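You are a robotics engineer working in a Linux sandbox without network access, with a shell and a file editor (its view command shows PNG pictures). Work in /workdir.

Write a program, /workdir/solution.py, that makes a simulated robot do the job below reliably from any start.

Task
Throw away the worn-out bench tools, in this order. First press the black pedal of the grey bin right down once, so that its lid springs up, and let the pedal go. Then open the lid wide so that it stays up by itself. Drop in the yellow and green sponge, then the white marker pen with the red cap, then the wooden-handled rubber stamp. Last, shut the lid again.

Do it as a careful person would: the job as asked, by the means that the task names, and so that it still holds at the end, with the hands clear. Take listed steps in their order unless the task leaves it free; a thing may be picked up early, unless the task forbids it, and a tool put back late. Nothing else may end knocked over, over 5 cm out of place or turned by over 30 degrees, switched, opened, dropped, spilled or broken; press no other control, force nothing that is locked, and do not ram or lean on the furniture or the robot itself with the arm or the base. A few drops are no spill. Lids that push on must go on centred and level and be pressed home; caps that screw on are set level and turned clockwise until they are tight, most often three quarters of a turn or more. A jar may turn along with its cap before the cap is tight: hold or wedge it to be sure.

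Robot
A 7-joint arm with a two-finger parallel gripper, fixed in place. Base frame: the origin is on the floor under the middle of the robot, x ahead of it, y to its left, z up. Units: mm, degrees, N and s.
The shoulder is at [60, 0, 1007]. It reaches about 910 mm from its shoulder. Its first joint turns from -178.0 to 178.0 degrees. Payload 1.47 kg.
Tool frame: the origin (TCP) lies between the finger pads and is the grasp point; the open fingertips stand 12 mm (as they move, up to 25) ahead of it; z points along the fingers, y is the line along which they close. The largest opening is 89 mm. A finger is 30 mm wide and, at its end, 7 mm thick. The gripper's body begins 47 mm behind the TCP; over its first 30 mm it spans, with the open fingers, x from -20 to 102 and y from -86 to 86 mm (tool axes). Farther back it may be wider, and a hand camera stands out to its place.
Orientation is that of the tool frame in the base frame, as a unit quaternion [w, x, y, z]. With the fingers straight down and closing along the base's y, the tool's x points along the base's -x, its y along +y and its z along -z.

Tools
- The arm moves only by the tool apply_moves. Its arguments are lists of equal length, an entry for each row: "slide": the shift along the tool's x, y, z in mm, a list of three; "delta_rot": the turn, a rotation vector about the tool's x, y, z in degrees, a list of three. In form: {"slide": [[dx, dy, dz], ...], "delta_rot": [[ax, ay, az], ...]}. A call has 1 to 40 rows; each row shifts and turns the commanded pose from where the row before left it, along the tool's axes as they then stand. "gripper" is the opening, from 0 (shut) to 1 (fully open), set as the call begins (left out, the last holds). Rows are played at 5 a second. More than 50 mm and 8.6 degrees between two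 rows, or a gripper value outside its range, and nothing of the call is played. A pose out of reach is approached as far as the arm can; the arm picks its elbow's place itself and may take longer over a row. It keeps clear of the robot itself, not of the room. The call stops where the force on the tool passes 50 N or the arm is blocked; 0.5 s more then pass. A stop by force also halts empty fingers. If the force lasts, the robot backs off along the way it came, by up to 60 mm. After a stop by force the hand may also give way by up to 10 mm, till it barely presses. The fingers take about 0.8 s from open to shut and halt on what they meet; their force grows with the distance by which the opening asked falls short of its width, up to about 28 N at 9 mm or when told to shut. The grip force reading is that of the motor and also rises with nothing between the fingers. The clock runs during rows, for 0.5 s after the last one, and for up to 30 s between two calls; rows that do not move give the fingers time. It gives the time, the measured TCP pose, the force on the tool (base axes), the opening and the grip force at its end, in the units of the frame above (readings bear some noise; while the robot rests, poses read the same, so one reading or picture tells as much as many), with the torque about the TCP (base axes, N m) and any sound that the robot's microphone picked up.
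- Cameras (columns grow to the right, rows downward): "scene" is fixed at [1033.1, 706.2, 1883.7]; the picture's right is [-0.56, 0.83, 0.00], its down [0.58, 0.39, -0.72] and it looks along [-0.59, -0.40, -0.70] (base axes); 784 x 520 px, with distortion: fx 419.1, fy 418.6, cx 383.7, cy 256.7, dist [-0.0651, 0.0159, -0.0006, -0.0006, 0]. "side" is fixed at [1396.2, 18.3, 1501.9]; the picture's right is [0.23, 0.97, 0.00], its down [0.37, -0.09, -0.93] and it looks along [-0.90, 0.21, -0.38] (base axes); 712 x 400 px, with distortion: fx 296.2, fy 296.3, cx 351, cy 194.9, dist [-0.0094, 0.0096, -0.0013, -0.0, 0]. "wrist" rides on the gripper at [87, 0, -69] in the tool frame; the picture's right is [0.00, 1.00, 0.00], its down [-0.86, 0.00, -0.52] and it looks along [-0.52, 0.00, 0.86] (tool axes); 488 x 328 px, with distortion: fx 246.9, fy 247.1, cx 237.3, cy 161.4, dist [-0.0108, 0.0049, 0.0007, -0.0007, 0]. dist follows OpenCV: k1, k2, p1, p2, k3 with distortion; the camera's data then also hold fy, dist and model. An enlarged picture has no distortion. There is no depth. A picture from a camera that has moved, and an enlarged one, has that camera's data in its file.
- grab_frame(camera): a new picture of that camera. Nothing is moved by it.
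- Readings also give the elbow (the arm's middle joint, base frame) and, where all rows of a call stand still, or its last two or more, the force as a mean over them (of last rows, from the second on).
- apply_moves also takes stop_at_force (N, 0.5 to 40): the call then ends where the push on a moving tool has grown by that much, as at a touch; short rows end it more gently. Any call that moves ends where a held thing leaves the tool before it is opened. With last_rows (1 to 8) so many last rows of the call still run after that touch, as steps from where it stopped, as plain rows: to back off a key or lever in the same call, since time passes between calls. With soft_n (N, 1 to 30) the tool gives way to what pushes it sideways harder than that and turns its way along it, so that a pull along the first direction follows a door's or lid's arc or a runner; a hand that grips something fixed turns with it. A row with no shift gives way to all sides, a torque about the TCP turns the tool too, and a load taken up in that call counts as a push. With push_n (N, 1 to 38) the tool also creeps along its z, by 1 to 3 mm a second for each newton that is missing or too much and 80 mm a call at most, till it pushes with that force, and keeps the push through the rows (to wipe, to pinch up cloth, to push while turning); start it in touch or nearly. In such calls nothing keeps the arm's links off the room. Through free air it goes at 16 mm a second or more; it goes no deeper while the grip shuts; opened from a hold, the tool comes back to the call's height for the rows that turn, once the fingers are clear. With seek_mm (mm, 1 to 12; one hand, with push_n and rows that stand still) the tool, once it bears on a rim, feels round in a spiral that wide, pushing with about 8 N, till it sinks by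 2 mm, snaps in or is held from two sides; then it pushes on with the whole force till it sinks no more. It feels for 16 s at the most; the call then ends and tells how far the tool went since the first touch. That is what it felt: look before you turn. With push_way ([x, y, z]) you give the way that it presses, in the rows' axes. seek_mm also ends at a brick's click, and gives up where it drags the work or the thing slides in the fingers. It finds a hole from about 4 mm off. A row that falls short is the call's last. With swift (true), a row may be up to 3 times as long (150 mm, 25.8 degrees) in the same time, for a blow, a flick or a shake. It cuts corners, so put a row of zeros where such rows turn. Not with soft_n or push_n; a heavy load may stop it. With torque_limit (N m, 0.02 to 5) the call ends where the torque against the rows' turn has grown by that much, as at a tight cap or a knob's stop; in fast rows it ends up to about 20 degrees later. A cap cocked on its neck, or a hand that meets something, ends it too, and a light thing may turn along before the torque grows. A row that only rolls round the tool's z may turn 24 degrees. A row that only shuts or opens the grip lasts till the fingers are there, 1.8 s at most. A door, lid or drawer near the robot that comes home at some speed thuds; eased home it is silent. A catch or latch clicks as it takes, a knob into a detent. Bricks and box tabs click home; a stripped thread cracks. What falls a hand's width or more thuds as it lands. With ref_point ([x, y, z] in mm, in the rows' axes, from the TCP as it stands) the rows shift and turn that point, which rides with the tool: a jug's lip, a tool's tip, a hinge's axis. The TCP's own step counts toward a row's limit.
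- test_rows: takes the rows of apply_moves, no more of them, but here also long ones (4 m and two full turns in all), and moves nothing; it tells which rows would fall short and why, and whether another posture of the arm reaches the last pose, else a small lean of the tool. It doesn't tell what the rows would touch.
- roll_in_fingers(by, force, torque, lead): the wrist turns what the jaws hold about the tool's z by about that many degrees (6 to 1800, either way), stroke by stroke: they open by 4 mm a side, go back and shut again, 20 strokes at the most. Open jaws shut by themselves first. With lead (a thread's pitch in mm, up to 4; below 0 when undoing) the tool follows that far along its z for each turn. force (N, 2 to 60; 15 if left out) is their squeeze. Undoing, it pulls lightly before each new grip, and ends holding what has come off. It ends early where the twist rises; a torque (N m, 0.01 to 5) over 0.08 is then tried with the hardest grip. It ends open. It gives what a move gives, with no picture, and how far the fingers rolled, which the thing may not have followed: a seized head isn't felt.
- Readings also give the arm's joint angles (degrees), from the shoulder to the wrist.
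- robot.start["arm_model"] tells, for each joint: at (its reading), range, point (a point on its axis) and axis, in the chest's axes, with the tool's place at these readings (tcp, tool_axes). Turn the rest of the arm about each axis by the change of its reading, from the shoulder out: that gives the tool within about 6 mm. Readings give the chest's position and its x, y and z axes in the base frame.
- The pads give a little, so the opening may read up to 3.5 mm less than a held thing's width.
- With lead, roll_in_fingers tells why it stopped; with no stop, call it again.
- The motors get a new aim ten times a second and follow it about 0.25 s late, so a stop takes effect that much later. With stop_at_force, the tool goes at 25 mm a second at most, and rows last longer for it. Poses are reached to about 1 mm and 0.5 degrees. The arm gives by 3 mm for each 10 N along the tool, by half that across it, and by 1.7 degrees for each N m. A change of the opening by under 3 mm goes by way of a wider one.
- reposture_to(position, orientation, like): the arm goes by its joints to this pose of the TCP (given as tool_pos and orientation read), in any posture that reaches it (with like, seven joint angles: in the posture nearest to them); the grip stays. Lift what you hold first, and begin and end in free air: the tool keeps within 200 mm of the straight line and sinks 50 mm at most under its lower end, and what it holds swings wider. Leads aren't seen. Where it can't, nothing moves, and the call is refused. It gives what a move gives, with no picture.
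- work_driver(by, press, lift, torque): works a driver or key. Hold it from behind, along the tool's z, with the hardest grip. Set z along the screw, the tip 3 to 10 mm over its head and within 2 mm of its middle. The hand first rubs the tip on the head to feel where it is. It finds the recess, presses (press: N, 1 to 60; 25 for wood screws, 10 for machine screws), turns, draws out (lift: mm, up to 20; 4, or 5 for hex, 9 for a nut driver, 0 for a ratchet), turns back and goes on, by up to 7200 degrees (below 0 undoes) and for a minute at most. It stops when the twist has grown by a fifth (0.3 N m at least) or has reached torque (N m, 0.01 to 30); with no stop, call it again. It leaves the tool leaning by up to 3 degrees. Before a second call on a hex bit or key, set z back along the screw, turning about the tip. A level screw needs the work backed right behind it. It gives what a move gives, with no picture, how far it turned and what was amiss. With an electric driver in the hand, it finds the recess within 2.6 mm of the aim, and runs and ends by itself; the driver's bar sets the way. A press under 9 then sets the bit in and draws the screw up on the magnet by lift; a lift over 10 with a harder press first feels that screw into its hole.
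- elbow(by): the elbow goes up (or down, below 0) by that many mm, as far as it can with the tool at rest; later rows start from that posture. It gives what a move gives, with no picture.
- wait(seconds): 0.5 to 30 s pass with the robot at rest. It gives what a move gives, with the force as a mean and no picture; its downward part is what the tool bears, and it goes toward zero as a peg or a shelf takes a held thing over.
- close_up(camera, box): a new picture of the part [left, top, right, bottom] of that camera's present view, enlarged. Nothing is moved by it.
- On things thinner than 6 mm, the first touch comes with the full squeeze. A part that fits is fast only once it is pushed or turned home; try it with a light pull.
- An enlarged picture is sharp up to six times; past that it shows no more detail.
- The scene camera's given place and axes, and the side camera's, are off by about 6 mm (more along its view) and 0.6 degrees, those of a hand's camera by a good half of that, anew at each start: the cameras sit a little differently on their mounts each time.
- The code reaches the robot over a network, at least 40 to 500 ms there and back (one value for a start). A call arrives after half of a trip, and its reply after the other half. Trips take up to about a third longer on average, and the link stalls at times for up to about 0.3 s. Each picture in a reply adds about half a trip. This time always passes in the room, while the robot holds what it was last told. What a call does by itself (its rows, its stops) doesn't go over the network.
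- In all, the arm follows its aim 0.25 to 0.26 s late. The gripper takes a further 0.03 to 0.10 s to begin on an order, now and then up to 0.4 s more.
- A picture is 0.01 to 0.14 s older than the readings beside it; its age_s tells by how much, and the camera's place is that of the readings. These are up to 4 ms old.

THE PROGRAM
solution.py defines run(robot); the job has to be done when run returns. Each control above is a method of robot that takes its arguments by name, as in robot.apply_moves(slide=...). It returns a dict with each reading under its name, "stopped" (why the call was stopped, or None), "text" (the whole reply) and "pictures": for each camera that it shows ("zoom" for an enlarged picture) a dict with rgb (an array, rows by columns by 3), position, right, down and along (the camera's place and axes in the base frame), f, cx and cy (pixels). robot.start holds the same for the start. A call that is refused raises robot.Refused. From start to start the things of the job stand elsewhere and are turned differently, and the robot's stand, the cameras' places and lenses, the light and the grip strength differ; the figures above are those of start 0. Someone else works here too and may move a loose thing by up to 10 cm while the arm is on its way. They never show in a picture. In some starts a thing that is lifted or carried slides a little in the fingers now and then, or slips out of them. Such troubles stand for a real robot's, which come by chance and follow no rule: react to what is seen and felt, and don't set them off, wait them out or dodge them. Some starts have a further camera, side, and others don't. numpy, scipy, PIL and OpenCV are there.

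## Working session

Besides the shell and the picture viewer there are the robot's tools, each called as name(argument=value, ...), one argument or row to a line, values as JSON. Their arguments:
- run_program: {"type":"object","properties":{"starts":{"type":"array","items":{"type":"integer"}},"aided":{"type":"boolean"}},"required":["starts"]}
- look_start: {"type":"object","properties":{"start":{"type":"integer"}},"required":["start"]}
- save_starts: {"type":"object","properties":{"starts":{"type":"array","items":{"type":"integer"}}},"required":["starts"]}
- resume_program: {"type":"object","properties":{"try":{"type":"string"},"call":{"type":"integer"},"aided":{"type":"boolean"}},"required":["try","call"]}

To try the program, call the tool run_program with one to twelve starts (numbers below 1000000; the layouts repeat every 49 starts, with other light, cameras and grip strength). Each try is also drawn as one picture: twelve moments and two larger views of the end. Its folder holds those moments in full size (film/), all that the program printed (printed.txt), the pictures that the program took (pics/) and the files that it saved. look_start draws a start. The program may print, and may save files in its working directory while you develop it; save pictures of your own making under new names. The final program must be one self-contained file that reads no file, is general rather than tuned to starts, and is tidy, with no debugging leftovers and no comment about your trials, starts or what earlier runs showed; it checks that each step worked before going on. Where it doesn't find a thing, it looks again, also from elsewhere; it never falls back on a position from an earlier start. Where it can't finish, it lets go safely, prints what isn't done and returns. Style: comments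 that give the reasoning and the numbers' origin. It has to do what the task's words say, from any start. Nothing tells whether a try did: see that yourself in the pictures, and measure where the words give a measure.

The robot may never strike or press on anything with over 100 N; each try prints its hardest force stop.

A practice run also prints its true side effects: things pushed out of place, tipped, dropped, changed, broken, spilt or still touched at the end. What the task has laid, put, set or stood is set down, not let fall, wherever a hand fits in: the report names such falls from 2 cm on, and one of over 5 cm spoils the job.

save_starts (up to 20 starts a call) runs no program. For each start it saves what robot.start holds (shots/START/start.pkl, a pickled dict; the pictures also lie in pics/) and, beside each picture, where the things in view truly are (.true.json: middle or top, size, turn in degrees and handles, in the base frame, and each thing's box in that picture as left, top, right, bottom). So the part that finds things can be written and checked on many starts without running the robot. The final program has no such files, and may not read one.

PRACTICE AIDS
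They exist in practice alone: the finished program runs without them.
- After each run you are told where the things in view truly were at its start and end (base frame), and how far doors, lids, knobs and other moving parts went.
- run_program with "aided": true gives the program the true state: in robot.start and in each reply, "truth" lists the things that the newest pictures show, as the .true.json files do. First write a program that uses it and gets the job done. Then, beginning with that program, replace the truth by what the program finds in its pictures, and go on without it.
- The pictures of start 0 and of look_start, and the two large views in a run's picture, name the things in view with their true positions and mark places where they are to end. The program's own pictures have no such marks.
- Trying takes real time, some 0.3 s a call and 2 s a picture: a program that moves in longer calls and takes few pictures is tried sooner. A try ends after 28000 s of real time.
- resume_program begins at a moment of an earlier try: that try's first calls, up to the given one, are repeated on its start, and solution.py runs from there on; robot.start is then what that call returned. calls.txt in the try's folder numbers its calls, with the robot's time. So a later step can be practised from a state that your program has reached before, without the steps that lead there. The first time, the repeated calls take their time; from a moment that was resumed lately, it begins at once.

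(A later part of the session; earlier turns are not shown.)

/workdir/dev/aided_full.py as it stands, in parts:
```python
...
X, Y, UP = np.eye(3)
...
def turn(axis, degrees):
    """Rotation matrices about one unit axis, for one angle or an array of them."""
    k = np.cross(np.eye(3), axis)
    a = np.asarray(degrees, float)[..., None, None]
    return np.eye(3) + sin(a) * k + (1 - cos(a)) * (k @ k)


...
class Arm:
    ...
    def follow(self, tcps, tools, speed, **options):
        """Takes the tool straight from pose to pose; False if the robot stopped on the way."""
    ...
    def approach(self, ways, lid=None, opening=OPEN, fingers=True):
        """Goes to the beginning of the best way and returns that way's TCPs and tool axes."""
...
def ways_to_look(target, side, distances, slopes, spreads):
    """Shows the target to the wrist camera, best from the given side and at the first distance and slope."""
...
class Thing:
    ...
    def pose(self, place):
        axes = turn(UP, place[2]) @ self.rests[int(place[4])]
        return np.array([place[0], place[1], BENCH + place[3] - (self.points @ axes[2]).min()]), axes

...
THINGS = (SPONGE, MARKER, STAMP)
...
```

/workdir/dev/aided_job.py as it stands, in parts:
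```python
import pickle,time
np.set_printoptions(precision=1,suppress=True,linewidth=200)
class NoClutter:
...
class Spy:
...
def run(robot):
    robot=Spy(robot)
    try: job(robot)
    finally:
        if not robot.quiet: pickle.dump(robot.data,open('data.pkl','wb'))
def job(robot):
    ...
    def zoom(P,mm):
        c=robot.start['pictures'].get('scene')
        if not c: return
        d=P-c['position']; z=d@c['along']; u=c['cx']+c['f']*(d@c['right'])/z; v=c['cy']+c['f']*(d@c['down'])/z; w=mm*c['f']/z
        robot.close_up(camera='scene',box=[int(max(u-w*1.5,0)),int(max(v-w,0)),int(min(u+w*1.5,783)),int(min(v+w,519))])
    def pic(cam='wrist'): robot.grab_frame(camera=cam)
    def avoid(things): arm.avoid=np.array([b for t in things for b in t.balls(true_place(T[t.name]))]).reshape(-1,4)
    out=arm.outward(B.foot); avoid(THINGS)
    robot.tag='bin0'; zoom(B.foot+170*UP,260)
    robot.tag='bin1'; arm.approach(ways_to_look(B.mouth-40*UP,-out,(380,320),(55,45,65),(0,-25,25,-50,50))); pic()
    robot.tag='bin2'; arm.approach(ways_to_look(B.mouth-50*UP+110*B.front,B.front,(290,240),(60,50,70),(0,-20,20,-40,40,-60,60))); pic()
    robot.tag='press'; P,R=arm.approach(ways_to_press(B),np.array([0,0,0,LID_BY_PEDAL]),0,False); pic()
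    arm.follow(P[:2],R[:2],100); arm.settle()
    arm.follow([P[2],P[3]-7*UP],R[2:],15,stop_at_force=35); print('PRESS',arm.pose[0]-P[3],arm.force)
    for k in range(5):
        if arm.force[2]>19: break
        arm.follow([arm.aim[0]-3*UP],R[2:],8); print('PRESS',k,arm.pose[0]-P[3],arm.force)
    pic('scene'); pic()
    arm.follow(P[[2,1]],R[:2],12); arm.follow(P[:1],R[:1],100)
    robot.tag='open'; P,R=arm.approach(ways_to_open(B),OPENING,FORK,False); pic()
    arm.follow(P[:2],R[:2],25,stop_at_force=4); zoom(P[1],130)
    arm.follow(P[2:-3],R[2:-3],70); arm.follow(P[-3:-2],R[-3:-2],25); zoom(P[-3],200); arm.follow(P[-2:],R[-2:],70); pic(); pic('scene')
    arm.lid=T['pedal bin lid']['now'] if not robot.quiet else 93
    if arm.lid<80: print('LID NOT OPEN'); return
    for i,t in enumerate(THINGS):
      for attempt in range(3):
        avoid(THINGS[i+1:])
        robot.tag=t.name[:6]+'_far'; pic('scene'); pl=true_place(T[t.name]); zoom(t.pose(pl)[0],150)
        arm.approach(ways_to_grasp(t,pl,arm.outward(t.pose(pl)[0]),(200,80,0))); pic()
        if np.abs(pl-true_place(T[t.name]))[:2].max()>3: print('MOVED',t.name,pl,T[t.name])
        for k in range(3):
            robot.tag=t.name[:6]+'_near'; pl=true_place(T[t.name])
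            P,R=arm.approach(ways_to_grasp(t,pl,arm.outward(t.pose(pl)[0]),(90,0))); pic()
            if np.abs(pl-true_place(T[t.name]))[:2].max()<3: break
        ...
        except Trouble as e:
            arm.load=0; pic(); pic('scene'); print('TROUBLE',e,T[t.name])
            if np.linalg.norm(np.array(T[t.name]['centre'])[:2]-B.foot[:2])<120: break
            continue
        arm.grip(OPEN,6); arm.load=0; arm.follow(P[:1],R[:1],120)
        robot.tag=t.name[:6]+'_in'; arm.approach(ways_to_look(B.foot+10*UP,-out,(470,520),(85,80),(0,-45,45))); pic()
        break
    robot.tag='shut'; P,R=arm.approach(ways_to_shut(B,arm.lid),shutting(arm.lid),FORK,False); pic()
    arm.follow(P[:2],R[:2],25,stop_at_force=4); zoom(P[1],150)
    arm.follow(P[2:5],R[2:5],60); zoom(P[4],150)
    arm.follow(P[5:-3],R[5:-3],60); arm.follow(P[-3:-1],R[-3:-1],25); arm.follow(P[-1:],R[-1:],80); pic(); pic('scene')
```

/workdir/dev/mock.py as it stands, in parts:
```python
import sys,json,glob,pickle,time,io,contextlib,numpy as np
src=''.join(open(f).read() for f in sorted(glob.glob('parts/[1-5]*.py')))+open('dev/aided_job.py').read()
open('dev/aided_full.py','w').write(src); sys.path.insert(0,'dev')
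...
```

View /workdir/dev/m.png

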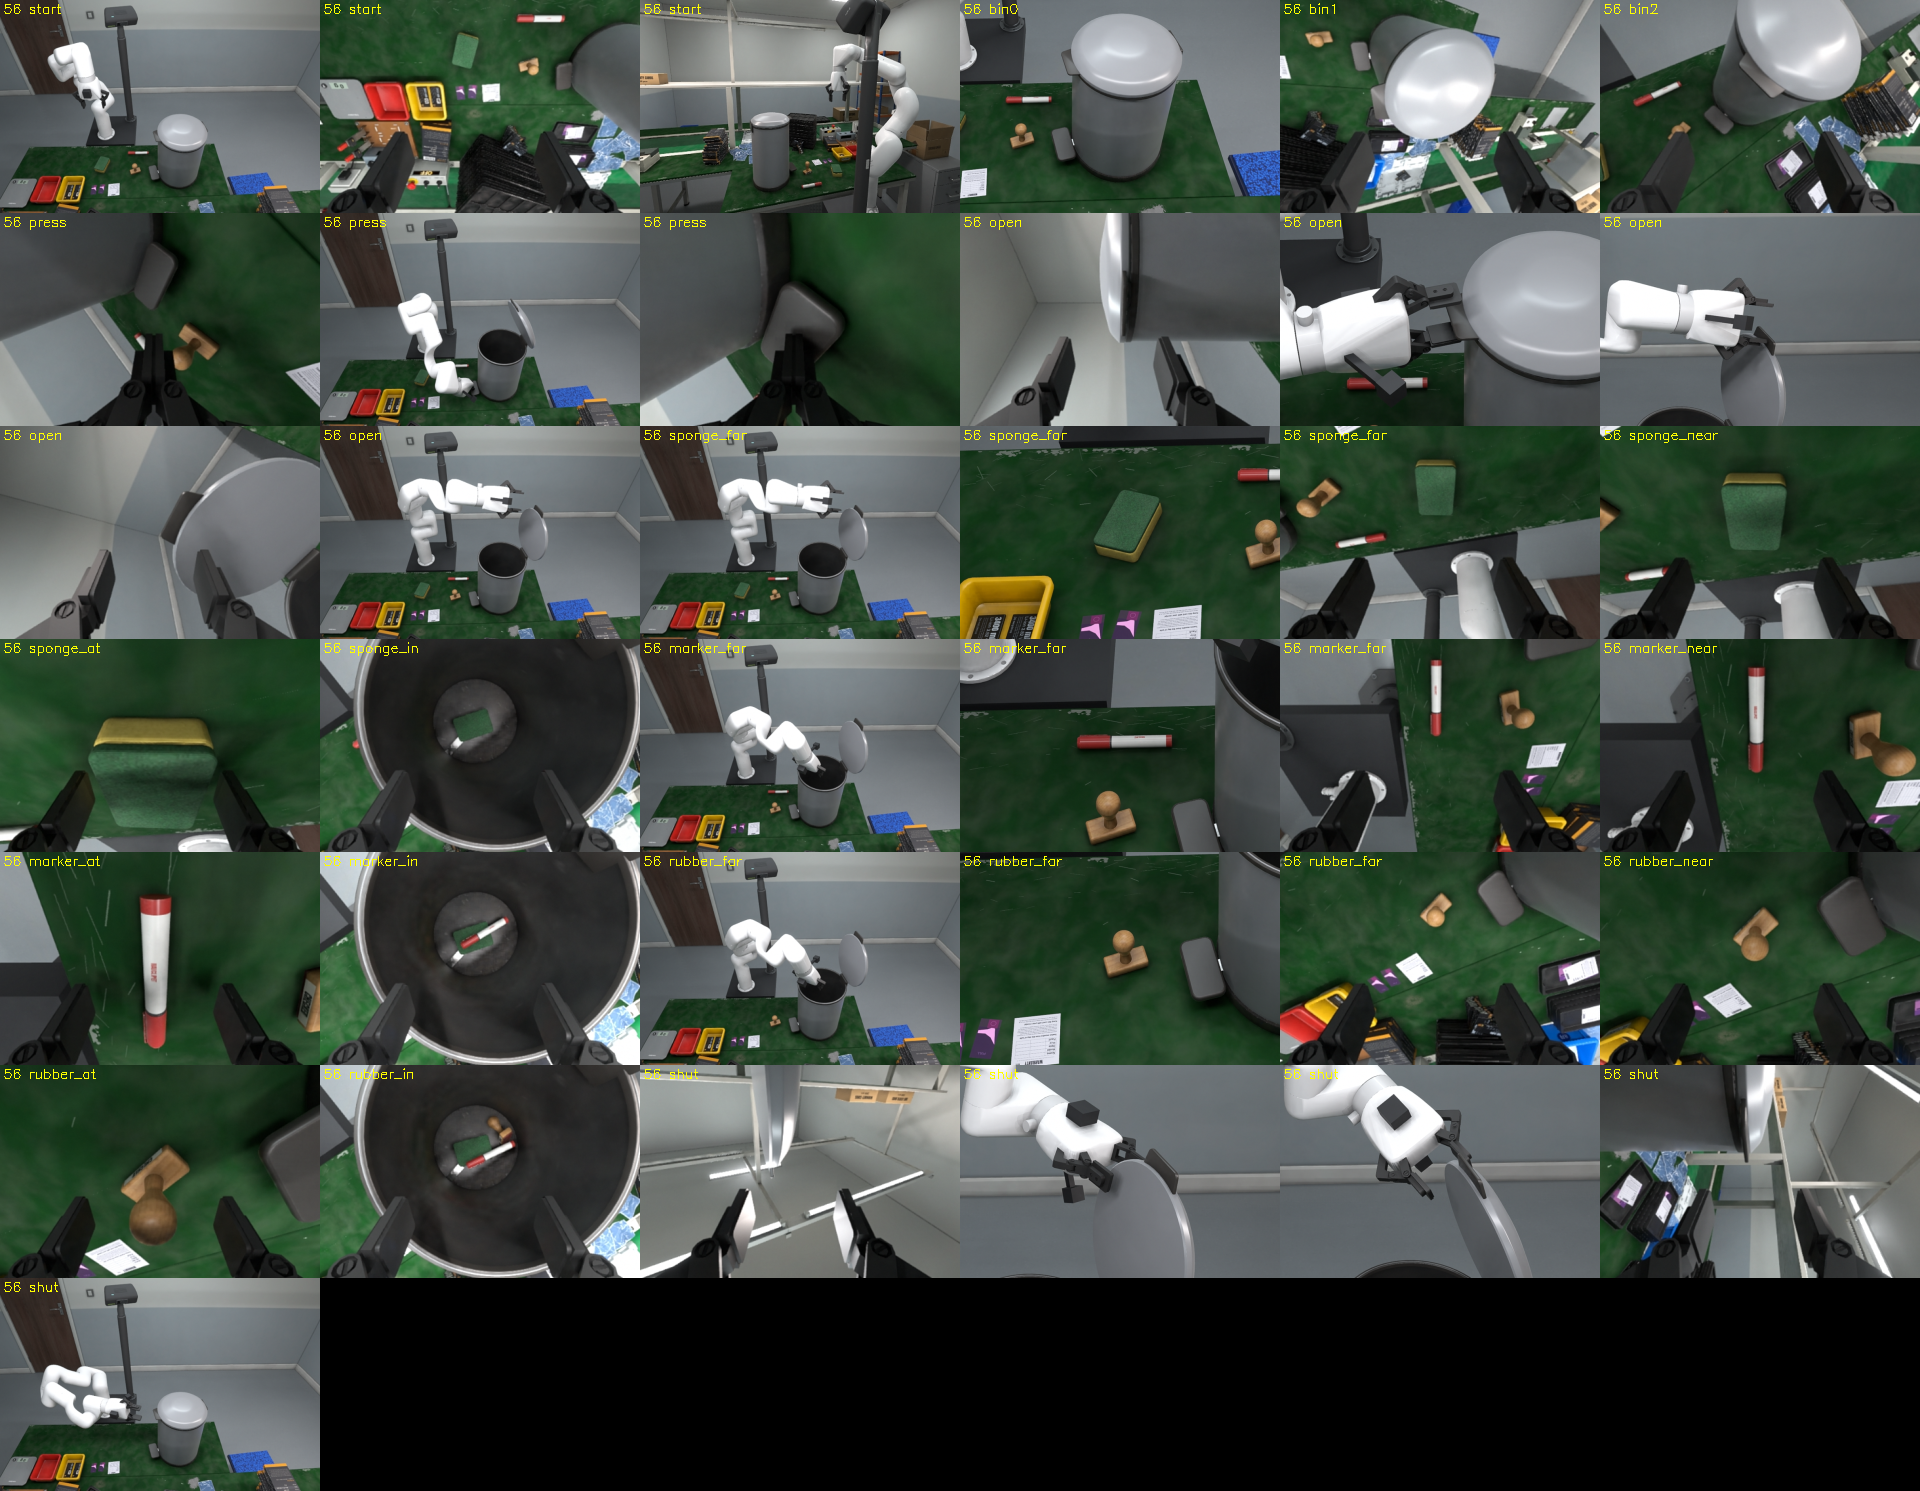

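```bash
cd /workdir && python - <<'E'
s=open('dev/aided_job.py').read()
s=s.replace("import pickle,time\n","import pickle,time,builtins\nLINES=[]\ndef print(*a):\n    LINES.append(' '.join(map(str,a)))\n    if str(a[0]).startswith(('MOVED','TROUBLE','LID')): builtins.print(LINES[-1][:150])\n")
s=s.replace("pickle.dump(robot.data,open('data.pkl','wb'))","pickle.dump(robot.data,open('data.pkl','wb')); open('log.txt','w').write('\\n'.join(LINES))")
s=s.replace("""    robot.tag='bin2'; arm.approach(ways_to_look(B.mouth-50*UP+110*B.front,B.front,(290,240),(60,50,70),(0,-20,20,-40,40,-60,60))); pic()
""","""    def front_look(side):
        last=arm.pose[1]
        ways=ways_to_look(B.mouth-70*UP+70*B.front,turn(UP,side)@B.front,(340,290,240),(50,40,60,70),(0,-20,20,-40,40,-60,60))
        arm.approach([(d+1.5*R[0][:,1]@last[:,1],P,R) for d,P,R in ways]); pic()
    robot.tag='bin2'; front_look(25)
    robot.tag='bin3'; front_look(-25)
""")
s=s.replace("""    robot.tag='open'; P,R""","""    robot.tag='bin4'; front_look(0)
    robot.tag='open'; P,R""")
s=s.replace("""    for i,t in enumerate(THINGS):
""","""    robot.tag='lid'; arm.approach(ways_to_look(B.mouth+70*UP-60*B.front,B.front,(400,340,290),(40,30,50,60),(0,-25,25,-50,50))); pic()
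    for i,t in enumerate(THINGS):
""")
s=s.replace("arm.follow(P[-3:-1],R[-3:-1],25); arm.follow(P[-1:],R[-1:],80); pic(); pic('scene')","arm.follow(P[-3:-1],R[-3:-1],9); arm.follow(P[-1:],R[-1:],80); pic(); pic('scene')\n    robot.tag='end'; arm.lid=0; arm.approach(ways_to_look(B.mouth+70*UP-60*B.front,B.front,(400,340,290),(40,30,50,60),(0,-25,25,-50,50))); pic()")
s=s.replace("arm.follow(P[[2,1]],R[:2],12)","arm.follow([P[2]-6*UP],R[:1],12); arm.follow([P[2]+3*UP],R[:1],1.5); arm.follow(P[1:2],R[:1],30)")
s=s.replace("; zoom(P[1],130)","").replace("; zoom(P[-3],200)","").replace("; zoom(P[1],150)","").replace("; zoom(P[4],150)","")
open('dev/aided_job.py','w').write(s)
E
OMP_NUM_THREADS=1 python dev/mock.py "[9,10,11]" && cp dev/aided_full.py solution.py
```

```text
Traceback (most recent call last):
  File "/workdir/dev/mock.py", line 44, in <module>
    print(n,f'{time.time()-t:.0f}s',m.n,' | '.join(LOG),err,'TROUBLE' if 'TROUBLE' in o.getvalue() else '',flush=True)
    ~~~~~^^^^^^^^^^^^^^^^^^^^^^^^^^^^^^^^^^^^^^^^^^^^^^^^^^^^^^^^^^^^^^^^^^^^^^^^^^^^^^^^^^^^^^^^^^^^^^^^^^^^^^^^^^^^^
TypeError: print() got an unexpected keyword argument 'flush'
```

run_program(
  starts=[107,157,207,257,308,358,409,459,509,559],
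  aided=true,
)

```text
start 107: the program ran to its end; ended at 236 s after 160 calls; force stops 0; side effects: none; picture: runs/008_start107/film.png
truly, at the start (base frame, mm): pedal middle [512.0, -192.0, 799.0], turned to -0.0 degrees (shut 0.0, open 6.0); pedal bin lid middle [610.0, -79.0, 1123.0], turned to -0.0 degrees (shut 0.0, open 94.0); sponge middle [364.0, -305.0, 776.0]; marker pen middle [255.0, -255.0, 769.0], turned -135.0 degrees; rubber stamp middle [347.0, -646.0, 799.0], turned -54.0 degrees
truly, at the end (base frame, mm): pedal middle [513.0, -192.0, 799.0], turned to -0.0 degrees (shut 0.0, open 6.0); pedal bin lid middle [610.0, -79.0, 1123.0], turned to -0.0 degrees (shut 0.0, open 94.0); sponge middle [575.0, -73.0, 809.0]; marker pen middle [594.0, -104.0, 794.0], turned 49.0 degrees; rubber stamp middle [674.0, -121.0, 800.0], turned -141.0 degrees; pedal bin middle [610.0, -79.0, 932.0], turned -41.0 degrees
truly, parts that move: pedal turns from 0 (shut) to 6 (open) degrees: -0 at the start, -0 to 6.5 on the way, -0 at the end; pedal bin lid turns from 0 (shut) to 94 (open) degrees: -0 at the start, -0 to 94 on the way, -0 at the end
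.1]), array([-0.3, -0.1,  0.2]))   -0.0 94.0
   rubber_carry repos 193.7 [ 602.5  -87.4 1211.1] F [-0.5, 0.2, -0.8] w 30.8 [ -8   7  -1  71   0  85 -31] ('dq', array([ 1.2, -0. , -1.6,  0.1,  0.4,  0. , -0.4]), array([-0.5, -0.3, -0.3]))   -0.0 94.0
   rubber_carry wait 194.9 [ 602.6  -87.5 1211.1] F [0.1, 0.1, -0.7] w 30.8 [ -7   7  -1  71   0  85 -31]    -0.0 94.0
   rubber_carry apply 198.6 [ 603.8  -86.  1037.3] F [0.8, -0.3, -0.6] w 30.8 [ -7   2  -1 107   0  54 -30]    -0.0 94.0
   rubber_carry apply 201.1 [ 603.9  -86.  1037.2] F [-0.5, -0.6, -0.2] w 88.8 [ -7   2  -1 107   0  54 -30]   thud -0.0 94.0
   rubber_carry apply 203.3 [ 602.3  -85.3 1211.5] F [-0.8, 0.7, -0.1] w 88.8 [ -7   7  -1  72   0  85 -30]    -0.0 94.0
   rubber_in repos 205.7 [ 570.7 -125.8 1140.3] F [-0.2, -0.3, 0.4] w 88.8 [ -22   11   -2   77   24   93 -107] ('dq', array([ 2.4,  0.1, -2.7, -0.2,  0.4,  0.2, -0.4]), array([ 0.6, -0. ,  0.1]))   -0.0 94.0
   rubber_in wait 206.8 [ 570.8 -125.8 1140.2] F [0.4, -0.8, -0.1] w 88.8 [ -22   11   -2   77   24   93 -107]    -0.0 94.0
   shut apply 208.9 [ 570.8 -125.8 1140.2] F [0.2, -1.1, 0.5] w 61.8 [ -22   11   -2   77   24   93 -107]    -0.0 94.0
   shut repos 211.9 [ 635.6  -93.7 1274.7] F [-0.3, -0.1, 0.2] w 61.8 [-17   1  -2  80  31  68 -50] ('dq', array([-2.9,  0.1,  3. , -0.2, -0.3,  0.1,  0.4]), array([0.4, 0.7, 0.7]))   -0.0 94.0
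   shut repos 213.9 [ 528.2   88.5 1405.4] F [0.2, 0.4, -0.6] w 61.8 [  5 -20   2  89   7  60 -59] ('dq', array([ 0.3, -0.1, -0.2,  0.3, -0.2, -0.3,  0.2]), array([ 0.5, -0.4, -0.8]))   -0.0 94.0
   shut repos 216.0 [ 591.   131.1 1351.3] F [0.2, 0.5, 0.5] w 61.8 [  28   -6    2   86  -50   67 -114] ('dq', array([-3.2, -0. ,  2.8,  0.1,  0.4, -0.3, -0.1]), array([ 0.3, -0.1, -0.2]))   -0.0 94.0
   shut wait 217.1 [ 591.1  131.  1351. ] F [-0.1, 0.4, -0.5] w 61.8 [  28   -6    2   86  -50   67 -113]    -0.0 94.0
   shut apply 222.3 [ 633.8   89.4 1310.1] F [-0.3, 0.3, -0.7] w 61.8 [  24   -5   -3   92  -50   55 -114]    -0.0 94.0
   shut apply 225.1 [ 573.3   20.3 1300.7] F [-0.4, 0.0, -0.5] w 61.8 [  24  -26  -13  115  -38   36 -102]    -0.0 72.1
   shut apply 230.8 [ 508.1 -188.  1185.2] F [-0.5, 0.0, -1.1] w 61.8 [  46  -73  -65  141  -24   11 -131]    -0.0 8.9
   shut apply 234.0 [ 502.2 -194.  1125.6] F [-0.5, -0.3, 0.7] w 61.8 [  47  -84  -77  148  -28    3 -138]    -0.0 -0.0
   shut apply 235.7 [ 444.7 -233.4 1126.3] F [-0.1, -0.8, -1.2] w 61.8 [  36  -94  -75  148  -27   18 -141]    -0.0 -0.0

start 157: the program ran to its end; ended at 252 s after 142 calls; force stops 0; side effects: none; picture: runs/008_start157/film.png
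truly, at the start (base frame, mm): pedal middle [538.0, 387.0, 799.0], turned to -0.0 degrees (shut 0.0, open 6.0); pedal bin lid middle [409.0, 460.0, 1123.0], turned to -0.0 degrees (shut 0.0, open 94.0); sponge middle [361.0, 193.0, 776.0]; marker pen middle [260.0, 150.0, 769.0], turned -90.0 degrees; rubber stamp middle [542.0, 174.0, 799.0], turned -65.0 degrees
truly, at the end (base frame, mm): pedal middle [538.0, 387.0, 799.0], turned to -0.0 degrees (shut 0.0, open 6.0); pedal bin lid middle [409.0, 461.0, 1123.0], turned to -0.0 degrees (shut 0.0, open 94.0); sponge middle [386.0, 501.0, 817.0]; marker pen middle [437.0, 490.0, 794.0], turned -116.0 degrees; rubber stamp middle [371.0, 405.0, 800.0], turned 72.0 degrees; pedal bin middle [408.0, 461.0, 932.0], turned 60.0 degrees; adhesive strip middle [691.0, 358.0, 762.0], its own corners [[664.0, 374.0, 762.0], [662.0, 344.0, 762.0], [718.0, 342.0, 762.0], [720.0, 372.0, 762.0]], 100% lying open; insert tray middle [703.0, 386.0, 767.0], turned -97.0 degrees; warranty card middle [707.0, 392.0, 763.0], its own corners [[733.0, 433.0, 763.0], [670.0, 424.0, 763.0], [680.0, 352.0, 763.0], [743.0, 361.0, 763.0]], 100% lying open; phone battery middle [740.0, 130.0, 825.0], turned -134.0 degrees; adhesive strip middle [712.0, 412.0, 762.0], its own corners [[682.0, 422.0, 762.0], [687.0, 392.0, 762.0], [742.0, 402.0, 762.0], [737.0, 432.0, 762.0]], 100% lying open; phone battery middle [712.0, 111.0, 821.0], turned 142.0 degrees; phone battery middle [714.0, 110.0, 816.0], turned 145.0 degrees; insert tray middle [827.0, 393.0, 807.0], turned -94.0 degrees; phone battery middle [713.0, 109.0, 812.0], turned 146.0 degrees; phone battery middle [710.0, 107.0, 807.0], turned 150.0 degrees
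truly, parts that move: pedal turns from 0 (shut) to 6 (open) degrees: -0 at the start, -0 to 6.5 on the way, -0 at the end; pedal bin lid turns from 0 (shut) to 94 (open) degrees: -0 at the start, -0 to 94 on the way, -0 at the end
 -26  53 -37] ('dq', array([-1.2,  0. ,  1. , -0.1,  0.5, -0.1, -0.3]), array([0.2, 0.8, 0.2]))   -0.0 94.0
   rubber_carry repos 204.0 [ 417.2  455.3 1211.8] F [0.4, -0.4, 0.7] w 31.4 [ 50  15   1  61   0  88 -31] ('dq', array([-1. ,  0.1,  1.3, -0.4, -0.4,  0.4, -0. ]), array([-0.1, -0.2,  0.4]))   -0.0 94.0
   rubber_carry wait 205.4 [ 417.3  455.2 1212.1] F [-0.2, 0.0, 0.1] w 31.4 [ 50  15   1  61   0  88 -31]    -0.0 94.0
   rubber_carry apply 209.6 [ 416.3  456.8 1035.2] F [0.3, 0.4, -1.5] w 31.4 [ 49   8   2 100   0  56 -30]    -0.0 94.0
   rubber_carry apply 212.3 [ 416.4  456.7 1035.4] F [-0.2, 0.0, 0.4] w 88.9 [ 49   8   2 100   0  56 -30]    -0.0 94.0
   rubber_carry apply 214.8 [ 417.9  455.  1211. ] F [-0.3, 0.2, 0.0] w 88.9 [ 48  14   3  62   0  88 -30]    -0.0 94.0
   rubber_in repos 217.3 [ 430.8  403.8 1141. ] F [-0.8, 0.2, -0.6] w 88.9 [  33   16    3   70   23   94 -105] ('dq', array([-2.6,  0.2,  3.4, -0.3, -1.1, -0.1,  0.6]), array([0.7, 0.2, 0.8]))   -0.0 94.0
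   rubber_in wait 218.7 [ 429.9  404.  1140.9] F [0.2, -0.4, -0.1] w 88.9 [  33   16    3   70   23   94 -105]    -0.0 94.0
   shut apply 221.5 [ 429.9  404.  1140.9] F [-0.2, 1.2, 0.9] w 61.8 [  33   16    3   70   23   94 -105]    -0.0 94.0
   shut repos 224.0 [ 407.4  402.5 1292.1] F [0.1, 0.9, -0.2] w 61.8 [ 60   0 -15  73   9  80 -87] ('dq', array([-4.5,  0.3,  4.4, -0.4,  0.1,  0.4, -0. ]), array([ 0.2,  0. , -0. ]))   -0.0 94.0
   shut repos 226.1 [ 279.9  432.4 1434.7] F [-0.3, 0.7, 0.0] w 61.8 [ 71 -10 -14  71  19  73 -40] ('dq', array([-4.3,  0.6,  3. , -0.7,  1.6,  0.7, -0.8]), array([0.2, 0.8, 0.3]))   -0.0 94.0
   shut repos 227.8 [ 260.7  498.2 1444.8] F [-0.2, 0.1, -0.2] w 61.8 [ 68 -10  -3  78  10  52  -7] ('dq', array([-1.8,  0.2,  1.5, -0.3,  0.5,  0.3, -0.3]), array([0.1, 0.2, 0.6]))   -0.0 94.0
   shut wait 229.2 [ 260.5  498.1 1445. ] F [0.1, -0.2, 0.1] w 61.8 [ 68 -10  -3  78  10  52  -7]    -0.0 94.0
   shut apply 234.4 [ 283.2  528.2 1379.7] F [0.0, 0.1, -1.3] w 61.8 [ 68 -10  -3  90  13  41 -11]    -0.0 94.0
   shut apply 238.6 [ 387.9  467.4 1364.2] F [0.4, -0.6, 0.5] w 61.8 [ 61  -3 -19  80  46  63 -16]    -0.0 70.4
   shut apply 244.8 [ 534.3  381.2 1183.6] F [-1.0, -0.3, -1.4] w 61.8 [ 30  33 -25  70  91 111 -19]    -0.0 8.5
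   shut apply 248.3 [ 541.9  376.7 1122.4] F [-0.1, 0.1, -0.2] w 61.8 [ 27  37 -22  76  94 114 -23]   thud -0.0 -0.0
   shut apply 250.2 [ 592.   327.5 1122.4] F [0.0, -0.1, 0.0] w 61.8 [ 19  48 -23  60  98 120 -17]    -0.0 -0.0

start 207: the program ran to its end; ended at 227 s after 140 calls; force stops 0; side effects: none; picture: runs/008_start207/film.png
truly, at the start (base frame, mm): pedal middle [528.0, -140.0, 799.0], turned to -0.0 degrees (shut 0.0, open 6.0); pedal bin lid middle [641.0, -42.0, 1123.0], turned to -0.0 degrees (shut 0.0, open 94.0); sponge middle [371.0, -288.0, 776.0]; marker pen middle [255.0, -184.0, 769.0], turned -135.0 degrees; rubber stamp middle [407.0, -497.0, 799.0], turned 141.0 degrees
truly, at the end (base frame, mm): pedal middle [528.0, -140.0, 799.0], turned to -0.0 degrees (shut 0.0, open 6.0); pedal bin lid middle [641.0, -42.0, 1123.0], turned to -0.0 degrees (shut 0.0, open 94.0); sponge middle [614.0, 33.0, 819.0]; marker pen middle [693.0, -46.0, 793.0], turned -149.0 degrees; rubber stamp middle [597.0, -88.0, 803.0], turned -100.0 degrees; pedal bin middle [641.0, -42.0, 932.0], turned -49.0 degrees
truly, parts that move: pedal turns from 0 (shut) to 6 (open) degrees: -0 at the start, -0 to 6.5 on the way, -0 at the end; pedal bin lid turns from 0 (shut) to 94 (open) degrees: -0 at the start, -0 to 94 on the way, -0 at the end
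ray([ 13.7,  -0.1, -13.4,   0.2,  -0.5,  -0.1,   0.1]), array([-0.3, -0.1, -0.1]))   -0.0 94.0
   rubber_carry repos 181.8 [ 633.   -50.2 1212.2] F [0.8, 0.0, -0.6] w 31.3 [ -5  13   0  63   0  87 -30] ('dq', array([-0.4,  0. ,  0.4, -0.2, -0. ,  0.2, -0. ]), array([ 0.1, -1.2,  0.8]))   -0.0 94.0
   rubber_carry wait 183.0 [ 632.9  -50.1 1212.2] F [-0.1, -0.8, -0.4] w 31.3 [ -5  13   0  63   0  87 -30]    -0.0 94.0
   rubber_carry apply 186.9 [ 632.7  -49.9 1034.3] F [1.2, 0.3, -0.7] w 31.3 [ -5   7   0 101   0  56 -31]    -0.0 94.0
   rubber_carry apply 189.5 [ 632.8  -50.  1034.3] F [-0.8, 0.3, 0.3] w 88.6 [ -5   7   0 101   0  56 -31]   thud -0.0 94.0
   rubber_carry apply 191.8 [ 633.   -49.  1209.1] F [0.3, -0.6, 0.7] w 88.6 [ -5  13   0  64   0  87 -30]    -0.0 94.0
   rubber_in repos 194.3 [ 604.4  -91.5 1140.4] F [0.6, -0.3, -0.7] w 88.6 [ -24   17    4   69   23   94 -104] ('dq', array([-3.4,  0. ,  4.5,  0.1, -1.2, -0.3,  0.8]), array([-0. , -0.1,  0.2]))   -0.0 94.0
   rubber_in wait 195.6 [ 604.5  -91.3 1140.3] F [0.3, -0.6, -0.5] w 88.6 [ -24   17    4   69   23   94 -104]    -0.0 94.0
   shut apply 198.3 [ 604.5  -91.3 1140.3] F [0.4, 0.1, 0.3] w 61.9 [ -24   17    4   69   23   94 -104]    -0.0 94.0
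   shut repos 201.3 [ 553.7  120.7 1339. ] F [-0.4, -0.4, -0.2] w 61.9 [ 20   7  -6  51  -2  98 -78] ('dq', array([-1. ,  0.4,  1.2, -0.7, -0.3,  0.6,  0.1]), array([-0.3,  0.1,  0.7]))   -0.0 94.0
   shut repos 203.6 [ 577.9  143.2 1333.9] F [0.5, 0.5, -0.4] w 61.9 [ 36   7  -3  62 -40  91 -12] ('dq', array([-6.4,  0.2,  7.5, -0.6, -1.3,  0.8,  0.4]), array([0.5, 0.2, 0.4]))   -0.0 94.0
   shut repos 206.2 [ 652.8  169.  1351.1] F [-0.4, 0.8, -0.3] w 61.9 [ 34  16  -1  57 -54  80  68] ('dq', array([ 0.4,  0.2, -0.5, -0.4,  0.2,  0.2, -0.1]), array([ 0.3,  0.3, -0.4]))   -0.0 94.0
   shut wait 207.4 [ 652.5  168.7 1351.6] F [0.2, -0.4, 0.1] w 61.9 [ 34  15  -1  57 -54  80  68]    -0.0 94.0
   shut apply 212.2 [ 690.8  121.4 1309.3] F [-0.2, 0.3, 0.6] w 61.9 [ 28  13  -3  68 -52  68  70]    -0.0 94.0
   shut apply 215.1 [ 622.1   58.6 1300.9] F [0.5, -0.3, -0.1] w 61.9 [ 21 -12  -9  98 -25  45  77]    -0.0 72.2
   shut apply 221.1 [ 533.7 -136.8 1183.7] F [-0.4, 0.5, -1.2] w 61.9 [ 55 -66 -65 129  13  31  18]    -0.0 8.7
   shut apply 224.5 [ 526.3 -141.3 1123.6] F [-0.5, 0.0, -0.5] w 61.9 [ 56 -79 -74 137  13  25   6]   thud -0.0 -0.0
   shut apply 226.2 [ 474.3 -185.8 1124.1] F [-0.2, 0.5, 0.2] w 61.9 [ 45 -80 -74 136  12  37   6]    -0.0 -0.0

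start 257: the program ran to its end; ended at 220 s after 142 calls; force stops 0; side effects: none; picture: runs/008_start257/film.png
truly, at the start (base frame, mm): pedal middle [236.0, 682.0, 799.0], turned to -0.0 degrees (shut 0.0, open 6.0); pedal bin lid middle [88.0, 661.0, 1123.0], turned to -0.0 degrees (shut 0.0, open 94.0); sponge middle [380.0, 269.0, 776.0]; marker pen middle [219.0, 361.0, 769.0], turned -45.0 degrees; rubber stamp middle [583.0, 502.0, 799.0], turned 77.0 degrees
truly, at the end (base frame, mm): pedal middle [236.0, 682.0, 799.0], turned to -0.0 degrees (shut 0.0, open 6.0); pedal bin lid middle [88.0, 661.0, 1123.0], turned to -0.0 degrees (shut 0.0, open 94.0); sponge middle [94.0, 686.0, 800.0]; marker pen middle [38.0, 710.0, 793.0], turned -116.0 degrees; rubber stamp middle [123.0, 588.0, 813.0], turned -55.0 degrees; pedal bin middle [87.0, 661.0, 932.0], turned 98.0 degrees; phone battery middle [566.0, 653.0, 821.0], turned -173.0 degrees; phone battery middle [573.0, 686.0, 825.0], turned -89.0 degrees; adhesive strip middle [377.0, 812.0, 762.0], its own corners [[346.0, 804.0, 762.0], [367.0, 782.0, 762.0], [408.0, 821.0, 762.0], [387.0, 843.0, 762.0]], 100% lying open; short battery middle [567.0, 703.0, 821.0], turned -81.0 degrees; insert tray middle [366.0, 841.0, 767.0], turned -52.0 degrees; phone battery middle [567.0, 648.0, 807.0], turned -165.0 degrees; warranty card middle [363.0, 848.0, 763.0], its own corners [[354.0, 895.0, 763.0], [315.0, 844.0, 763.0], [373.0, 801.0, 763.0], [411.0, 852.0, 763.0]], 100% lying open; phone battery middle [571.0, 646.0, 794.0], turned -156.0 degrees; phone battery middle [571.0, 640.0, 776.0], turned -151.0 degrees; black blister tray middle [717.0, 734.0, 998.0],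 turned -73.0 degrees
truly, parts that move: pedal turns from 0 (shut) to 6 (open) degrees: -0 at the start, -0 to 6.5 on the way, -0 at the end; pedal bin lid turns from 0 (shut) to 94 (open) degrees: -0 at the start, -0 to 94 on the way, -0 at the end
.4] F [0.6, 0.1, -0.5] w 30.5 [ 81  27  10  52 -33  65  45] ('dq', array([ 0. ,  0.3,  0.3, -0.6, -0.4,  0.4, -0.1]), array([-0.1,  0.4,  0.7]))   -0.0 94.0
   rubber_carry repos 177.9 [  98.4  662.6 1211.9] F [-0.4, 0.5, -0.8] w 30.5 [84 19  3 63  0 67  0] ('dq', array([-2.4,  0.1,  3.3, -0.2, -1.1,  0.3,  0.5]), array([ 0.5, -0.1,  0.5]))   -0.0 94.0
   rubber_carry wait 179.1 [  98.5  662.6 1211.8] F [-1.5, 0.2, -1.1] w 30.8 [84 19  3 63  0 67  0]    -0.0 94.0
   rubber_carry apply 182.1 [  97.7  663.6 1064.7] F [-0.3, 0.8, -0.4] w 30.5 [82 14  4 93 -1 41  0]    -0.0 94.0
   rubber_carry apply 184.6 [  97.7  663.7 1064.9] F [-0.7, -0.2, -0.5] w 88.8 [82 14  4 93 -1 41  0]    -0.0 94.0
   rubber_carry apply 186.7 [  96.3  662.3 1209.3] F [-0.1, 1.1, 0.9] w 88.8 [82 18  6 65 -2 66  0]    -0.0 94.0
   rubber_in repos 188.5 [  85.1  577.5 1136.3] F [-0.1, -0.4, 0.7] w 89.0 [ 80  -2   7 103   0  50   0] ('dq', array([-7.4, -0.2,  7.2,  0.2,  0.3, -0. , -0.3]), array([ 0.6, -0.3,  0.6]))   -0.0 94.0
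   rubber_in wait 189.7 [  85.   577.7 1136.2] F [0.5, 1.1, 0.2] w 89.0 [ 80  -2   7 102   0  50   0]    -0.0 94.0
   shut apply 191.9 [  85.   577.7 1136.3] F [0.9, 0.0, 0.2] w 61.8 [ 80  -2   7 102   0  50   0]    -0.0 94.0
   shut repos 195.0 [  98.3  444.5 1278.7] F [0.7, -0.6, -0.2] w 61.8 [ 44 -42  19 126  61  51 -47] ('dq', array([ 0.9,  0.1, -0.6, -0. , -0.6, -0.5,  0.1]), array([ 0.5, -0.3,  0.9]))   -0.0 94.0
   shut repos 197.0 [ 129.5  347.5 1310. ] F [0.4, -0.6, -0.1] w 61.8 [ 39 -53   9 126  51  66 -60] ('dq', array([ 1.4,  0.3, -0.5, -0. , -0.6, -0.7,  0.4]), array([0.1, 0.4, 0.3]))   -0.0 94.0
   shut repos 199.4 [ -29.4  506.1 1343.6] F [0.6, 0.7, 0.3] w 61.8 [ 76 -13   3  96  60  69 -53] ('dq', array([-2.5, -0.1,  1.9, -0.1,  0.4,  0.6,  0. ]), array([ 0.7, -0.5,  0.1]))   -0.0 94.0
   shut wait 200.6 [ -29.5  506.1 1343.6] F [-0.6, 0.1, 0.0] w 61.8 [ 76 -13   3  96  60  69 -53]    -0.0 94.0
   shut apply 205.2 [ -36.7  567.6 1300.4] F [0.0, 0.8, 0.0] w 61.8 [ 77  -4   5  93  62  63 -57]    -0.0 94.0
   shut apply 208.9 [  50.9  571.9 1290.2] F [1.1, -0.2, -0.5] w 61.8 [ 72  -7   0 104  81  62 -53]    -0.0 61.9
   shut apply 214.5 [ 234.3  671.1 1182.4] F [1.0, -0.2, -0.9] w 62.1 [ 64  22  -7  86  95  71 -26]    -0.0 8.4
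   shut apply 217.8 [ 241.9  672.9 1123.8] F [-1.0, -0.9, 0.7] w 61.6 [ 61  26  -5  90 101  74 -28]   thud -0.0 -0.0
   shut apply 219.6 [ 305.3  646.9 1122.2] F [0.2, 0.5, -0.3] w 61.6 [ 55  30  -7  85  98  81 -26]    -0.0 -0.0

start 308: the program ran to its end; ended at 232 s after 158 calls; force stops 0; side effects: none; picture: runs/008_start308/film.png
truly, at the start (base frame, mm): pedal middle [288.0, 549.0, 799.0], turned to -0.0 degrees (shut 0.0, open 6.0); pedal bin lid middle [141.0, 575.0, 1123.0], turned to -0.0 degrees (shut 0.0, open 94.0); sponge middle [336.0, 428.0, 776.0]; marker pen middle [219.0, 290.0, 769.0], turned -45.0 degrees; rubber stamp middle [397.0, 268.0, 799.0], turned -105.0 degrees
truly, at the end (base frame, mm): pedal middle [288.0, 549.0, 799.0], turned to -0.0 degrees (shut 0.0, open 6.0); pedal bin lid middle [141.0, 575.0, 1123.0], turned to -0.0 degrees (shut 0.0, open 94.0); sponge middle [131.0, 563.0, 800.0]; marker pen middle [214.0, 613.0, 792.0], turned -68.0 degrees; rubber stamp middle [200.0, 538.0, 806.0], turned -131.0 degrees; pedal bin middle [140.0, 576.0, 932.0], turned 80.0 degrees; phone battery middle [566.0, 582.0, 821.0], turned -173.0 degrees; phone battery middle [568.0, 582.0, 816.0], turned -170.0 degrees; phone battery middle [573.0, 615.0, 825.0], turned -89.0 degrees; phone battery middle [569.0, 581.0, 812.0], turned -169.0 degrees; phone battery middle [567.0, 578.0, 807.0], turned -165.0 degrees; phone battery middle [571.0, 579.0, 803.0], turned -164.0 degrees; phone battery middle [571.0, 579.0, 798.0], turned -163.0 degrees; phone battery middle [571.0, 575.0, 794.0], turned -156.0 degrees; phone battery middle [571.0, 573.0, 789.0], turned -157.0 degrees; phone battery middle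 [571.0, 571.0, 785.0], turned -157.0 degrees
truly, parts that move: pedal turns from 0 (shut) to 6 (open) degrees: -0 at the start, -0 to 6.5 on the way, -0 at the end; pedal bin lid turns from 0 (shut) to 94 (open) degrees: -0 at the start, -0 to 94 on the way, -0 at the end
 0.2,  3.2, -0.3, -0.8,  0. ,  0.4]), array([-0.8,  0.4,  0.1]))   -0.0 94.0
   rubber_carry repos 192.8 [ 150.7  574.3 1211.9] F [-0.9, 0.4, -0.1] w 31.2 [ 78  15   3  61   0  88 -30] ('dq', array([-2.6,  0.1,  3.5, -0.2, -1. , -0. ,  0.3]), array([-0.3,  0.7,  0.5]))   -0.0 94.0
   rubber_carry wait 193.9 [ 151.   573.9 1211.4] F [-0.1, -0.1, 0.5] w 31.2 [ 78  15   3  61   0  88 -30]    -0.0 94.0
   rubber_carry apply 196.9 [ 150.6  573.8 1036.3] F [-0.3, -0.7, -0.1] w 31.2 [ 76   8   5 100   0  56 -30]    -0.0 94.0
   rubber_carry apply 199.4 [ 151.3  573.2 1036.7] F [-0.8, -0.1, 0.5] w 88.8 [ 76   8   5 100  -1  56 -30]   thud -0.0 94.0
   rubber_carry apply 201.7 [ 152.   573.4 1210.8] F [-0.2, 0.7, -0.1] w 88.8 [ 75  15   7  61  -2  88 -29]    -0.0 94.0
   rubber_in repos 204.1 [ 187.1  536.3 1140.1] F [-0.8, 0.6, -0.1] w 88.8 [  63   17    3   70   23   94 -105] ('dq', array([-2.6, -0.1,  3.4,  0.3, -0.8, -0.5,  0.4]), array([-0.4,  0.2, -0.1]))   -0.0 94.0
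   rubber_in wait 205.2 [ 187.6  536.2 1140.4] F [0.5, -0.4, 0.6] w 88.8 [  63   17    3   70   23   94 -105]    -0.0 94.0
   shut apply 207.3 [ 187.6  536.2 1140.4] F [0.7, -0.3, -0.5] w 61.9 [  63   17    3   70   23   94 -105]    -0.0 94.0
   shut repos 209.9 [ 129.7  472.5 1274.5] F [0.1, -0.2, -0.4] w 61.9 [ 84 -10 -20  92  42  84 -73] ('dq', array([-3.2,  0.2,  2.8,  0.1,  0.8,  0.1, -0.4]), array([-0.5,  0.2,  0.1]))   -0.0 94.0
   shut repos 211.4 [ 111.9  460.7 1338.1] F [0.2, 0.0, -0.2] w 61.9 [ 51 -31  10 115  66  58 -43] ('dq', array([ 0.1,  0.3, -0.2, -0.3, -0.2,  0.4,  0.1]), array([ 0.1, -0. ,  0.3]))   -0.0 94.0
   shut repos 213.2 [ -19.7  456.9 1329.4] F [-0.1, -0.9, -0.1] w 61.9 [ 80 -38   7 129  92  35 -91] ('dq', array([-2.1, -0.2,  1.1,  0. ,  0.9,  1.2, -0.1]), array([ 0.2, -0.1,  0.4]))   -0.0 94.0
   shut wait 214.4 [ -20.1  457.1 1329.1] F [0.8, 0.0, -0.1] w 61.9 [ 80 -38   8 129  92  35 -91]    -0.0 94.0
   shut apply 218.6 [  -6.7  525.3 1304.2] F [-0.7, -0.9, 0.4] w 61.9 [  79  -24    8  121   99   35 -101]    -0.0 94.0
   shut apply 221.3 [  76.9  500.6 1289.2] F [0.3, -0.1, -0.3] w 61.9 [ 77 -29   1 127  92  34 -61]    -0.0 69.7
   shut apply 226.8 [ 286.7  542.5 1184.1] F [-0.6, -0.1, -0.9] w 61.9 [ 59  18 -21  90  86  98 -23]    -0.0 8.6
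   shut apply 230.1 [ 294.8  541.7 1124.5] F [-0.2, 0.2, -0.5] w 61.9 [ 58  25 -22  94  92 104 -28]   thud -0.0 -0.0
   shut apply 231.8 [ 357.1  511.4 1124.3] F [-0.2, -0.2, 0.0] w 61.9 [ 50  31 -22  85  91 111 -26]    -0.0 -0.0

start 358: the program ran to its end; ended at 229 s after 138 calls; force stops 0; side effects: none; picture: runs/008_start358/film.png
truly, at the start (base frame, mm): pedal middle [450.0, 414.0, 799.0], turned to -0.0 degrees (shut 0.0, open 6.0); pedal bin lid middle [382.0, 546.0, 1123.0], turned to -0.0 degrees (shut 0.0, open 94.0); sponge middle [739.0, 161.0, 776.0]; marker pen middle [502.0, 219.0, 769.0], turned -45.0 degrees; rubber stamp middle [555.0, 319.0, 799.0], turned -50.0 degrees
truly, at the end (base frame, mm): pedal middle [450.0, 414.0, 799.0], turned to -0.0 degrees (shut 0.0, open 6.0); pedal bin lid middle [382.0, 546.0, 1123.0], turned to -0.0 degrees (shut 0.0, open 94.0); sponge middle [385.0, 552.0, 800.0]; marker pen middle [437.0, 579.0, 814.0], turned -25.0 degrees; rubber stamp middle [315.0, 504.0, 806.0], turned -174.0 degrees; pedal bin middle [382.0, 547.0, 932.0], turned 27.0 degrees
truly, parts that move: pedal turns from 0 (shut) to 6 (open) degrees: -0 at the start, -0 to 6.5 on the way, -0 at the end; pedal bin lid turns from 0 (shut) to 94 (open) degrees: -0 at the start, -0 to 94 on the way, -0 at the end
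, 1.0, -0.3] w 31.2 [ 31  18  26  60 -20  69   5] ('dq', array([ 0.3,  0.1, -0.6,  0. ,  0.2, -0.1, -0.4]), array([ 1.8, -1. , -2.3]))   -0.0 94.0
   rubber_carry repos 186.2 [ 386.3  538.4 1211.3] F [-0.1, -0.1, -0.6] w 31.2 [56 10  2 75  0 64  0] ('dq', array([-2.2,  0.1,  2.8, -0.2, -0.8,  0. ,  0.4]), array([-0.4,  0.8, -0.1]))   -0.0 94.0
   rubber_carry wait 187.5 [ 386.5  538.2 1211.3] F [0.3, -0.4, -1.0] w 31.2 [56 10  2 75  0 64  0]    -0.0 94.0
   rubber_carry apply 190.7 [ 386.1  538.6 1063.7] F [0.3, -0.7, -0.8] w 31.2 [ 55   8   3 102   0  39   0]    -0.0 94.0
   rubber_carry apply 193.3 [ 386.1  538.2 1063.9] F [-0.1, 0.1, 0.6] w 88.6 [ 55   8   3 103   0  39   0]    -0.0 94.0
   rubber_carry apply 195.5 [ 386.7  537.5 1209.1] F [0.0, -0.2, -0.7] w 88.6 [54 10  5 76  0 63  0]    -0.0 94.0
   rubber_in repos 197.2 [ 339.6  474.4 1135.9] F [0.5, 1.1, 0.7] w 88.6 [ 53  -7   5 108   1  49   0] ('dq', array([-5.9, -0.3,  5.5,  0.3,  1. , -0.3, -0.7]), array([-0.2, -0.1,  0.2]))   -0.0 94.0
   rubber_in wait 198.6 [ 339.6  474.5 1135.5] F [-0.3, 0.6, -0.3] w 88.6 [ 53  -7   5 108   1  49   0]    -0.0 94.0
   shut apply 201.2 [ 339.6  474.5 1135.5] F [-0.2, -0.2, -0.4] w 62.1 [ 53  -7   5 108   1  49   0]    -0.0 94.0
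   shut repos 203.7 [ 267.6  517.2 1372.8] F [-0.4, -0.8, -0.2] w 62.1 [ 81 -16 -12 100   8  32  18] ('dq', array([-1.1,  0.1,  0.9, -0.2,  1.1,  0.1, -0.7]), array([-0.1,  0.1,  0.2]))   -0.0 94.0
   shut repos 205.3 [ 229.4  515.9 1394.2] F [-0.1, 0.2, 0.8] w 62.1 [ 74 -20  -2 108 -20  17   1] ('dq', array([-4.6,  0. ,  3.8,  0.3,  3.5, -0.7, -2.4]), array([ 0. ,  0.4, -0. ]))   -0.0 94.0
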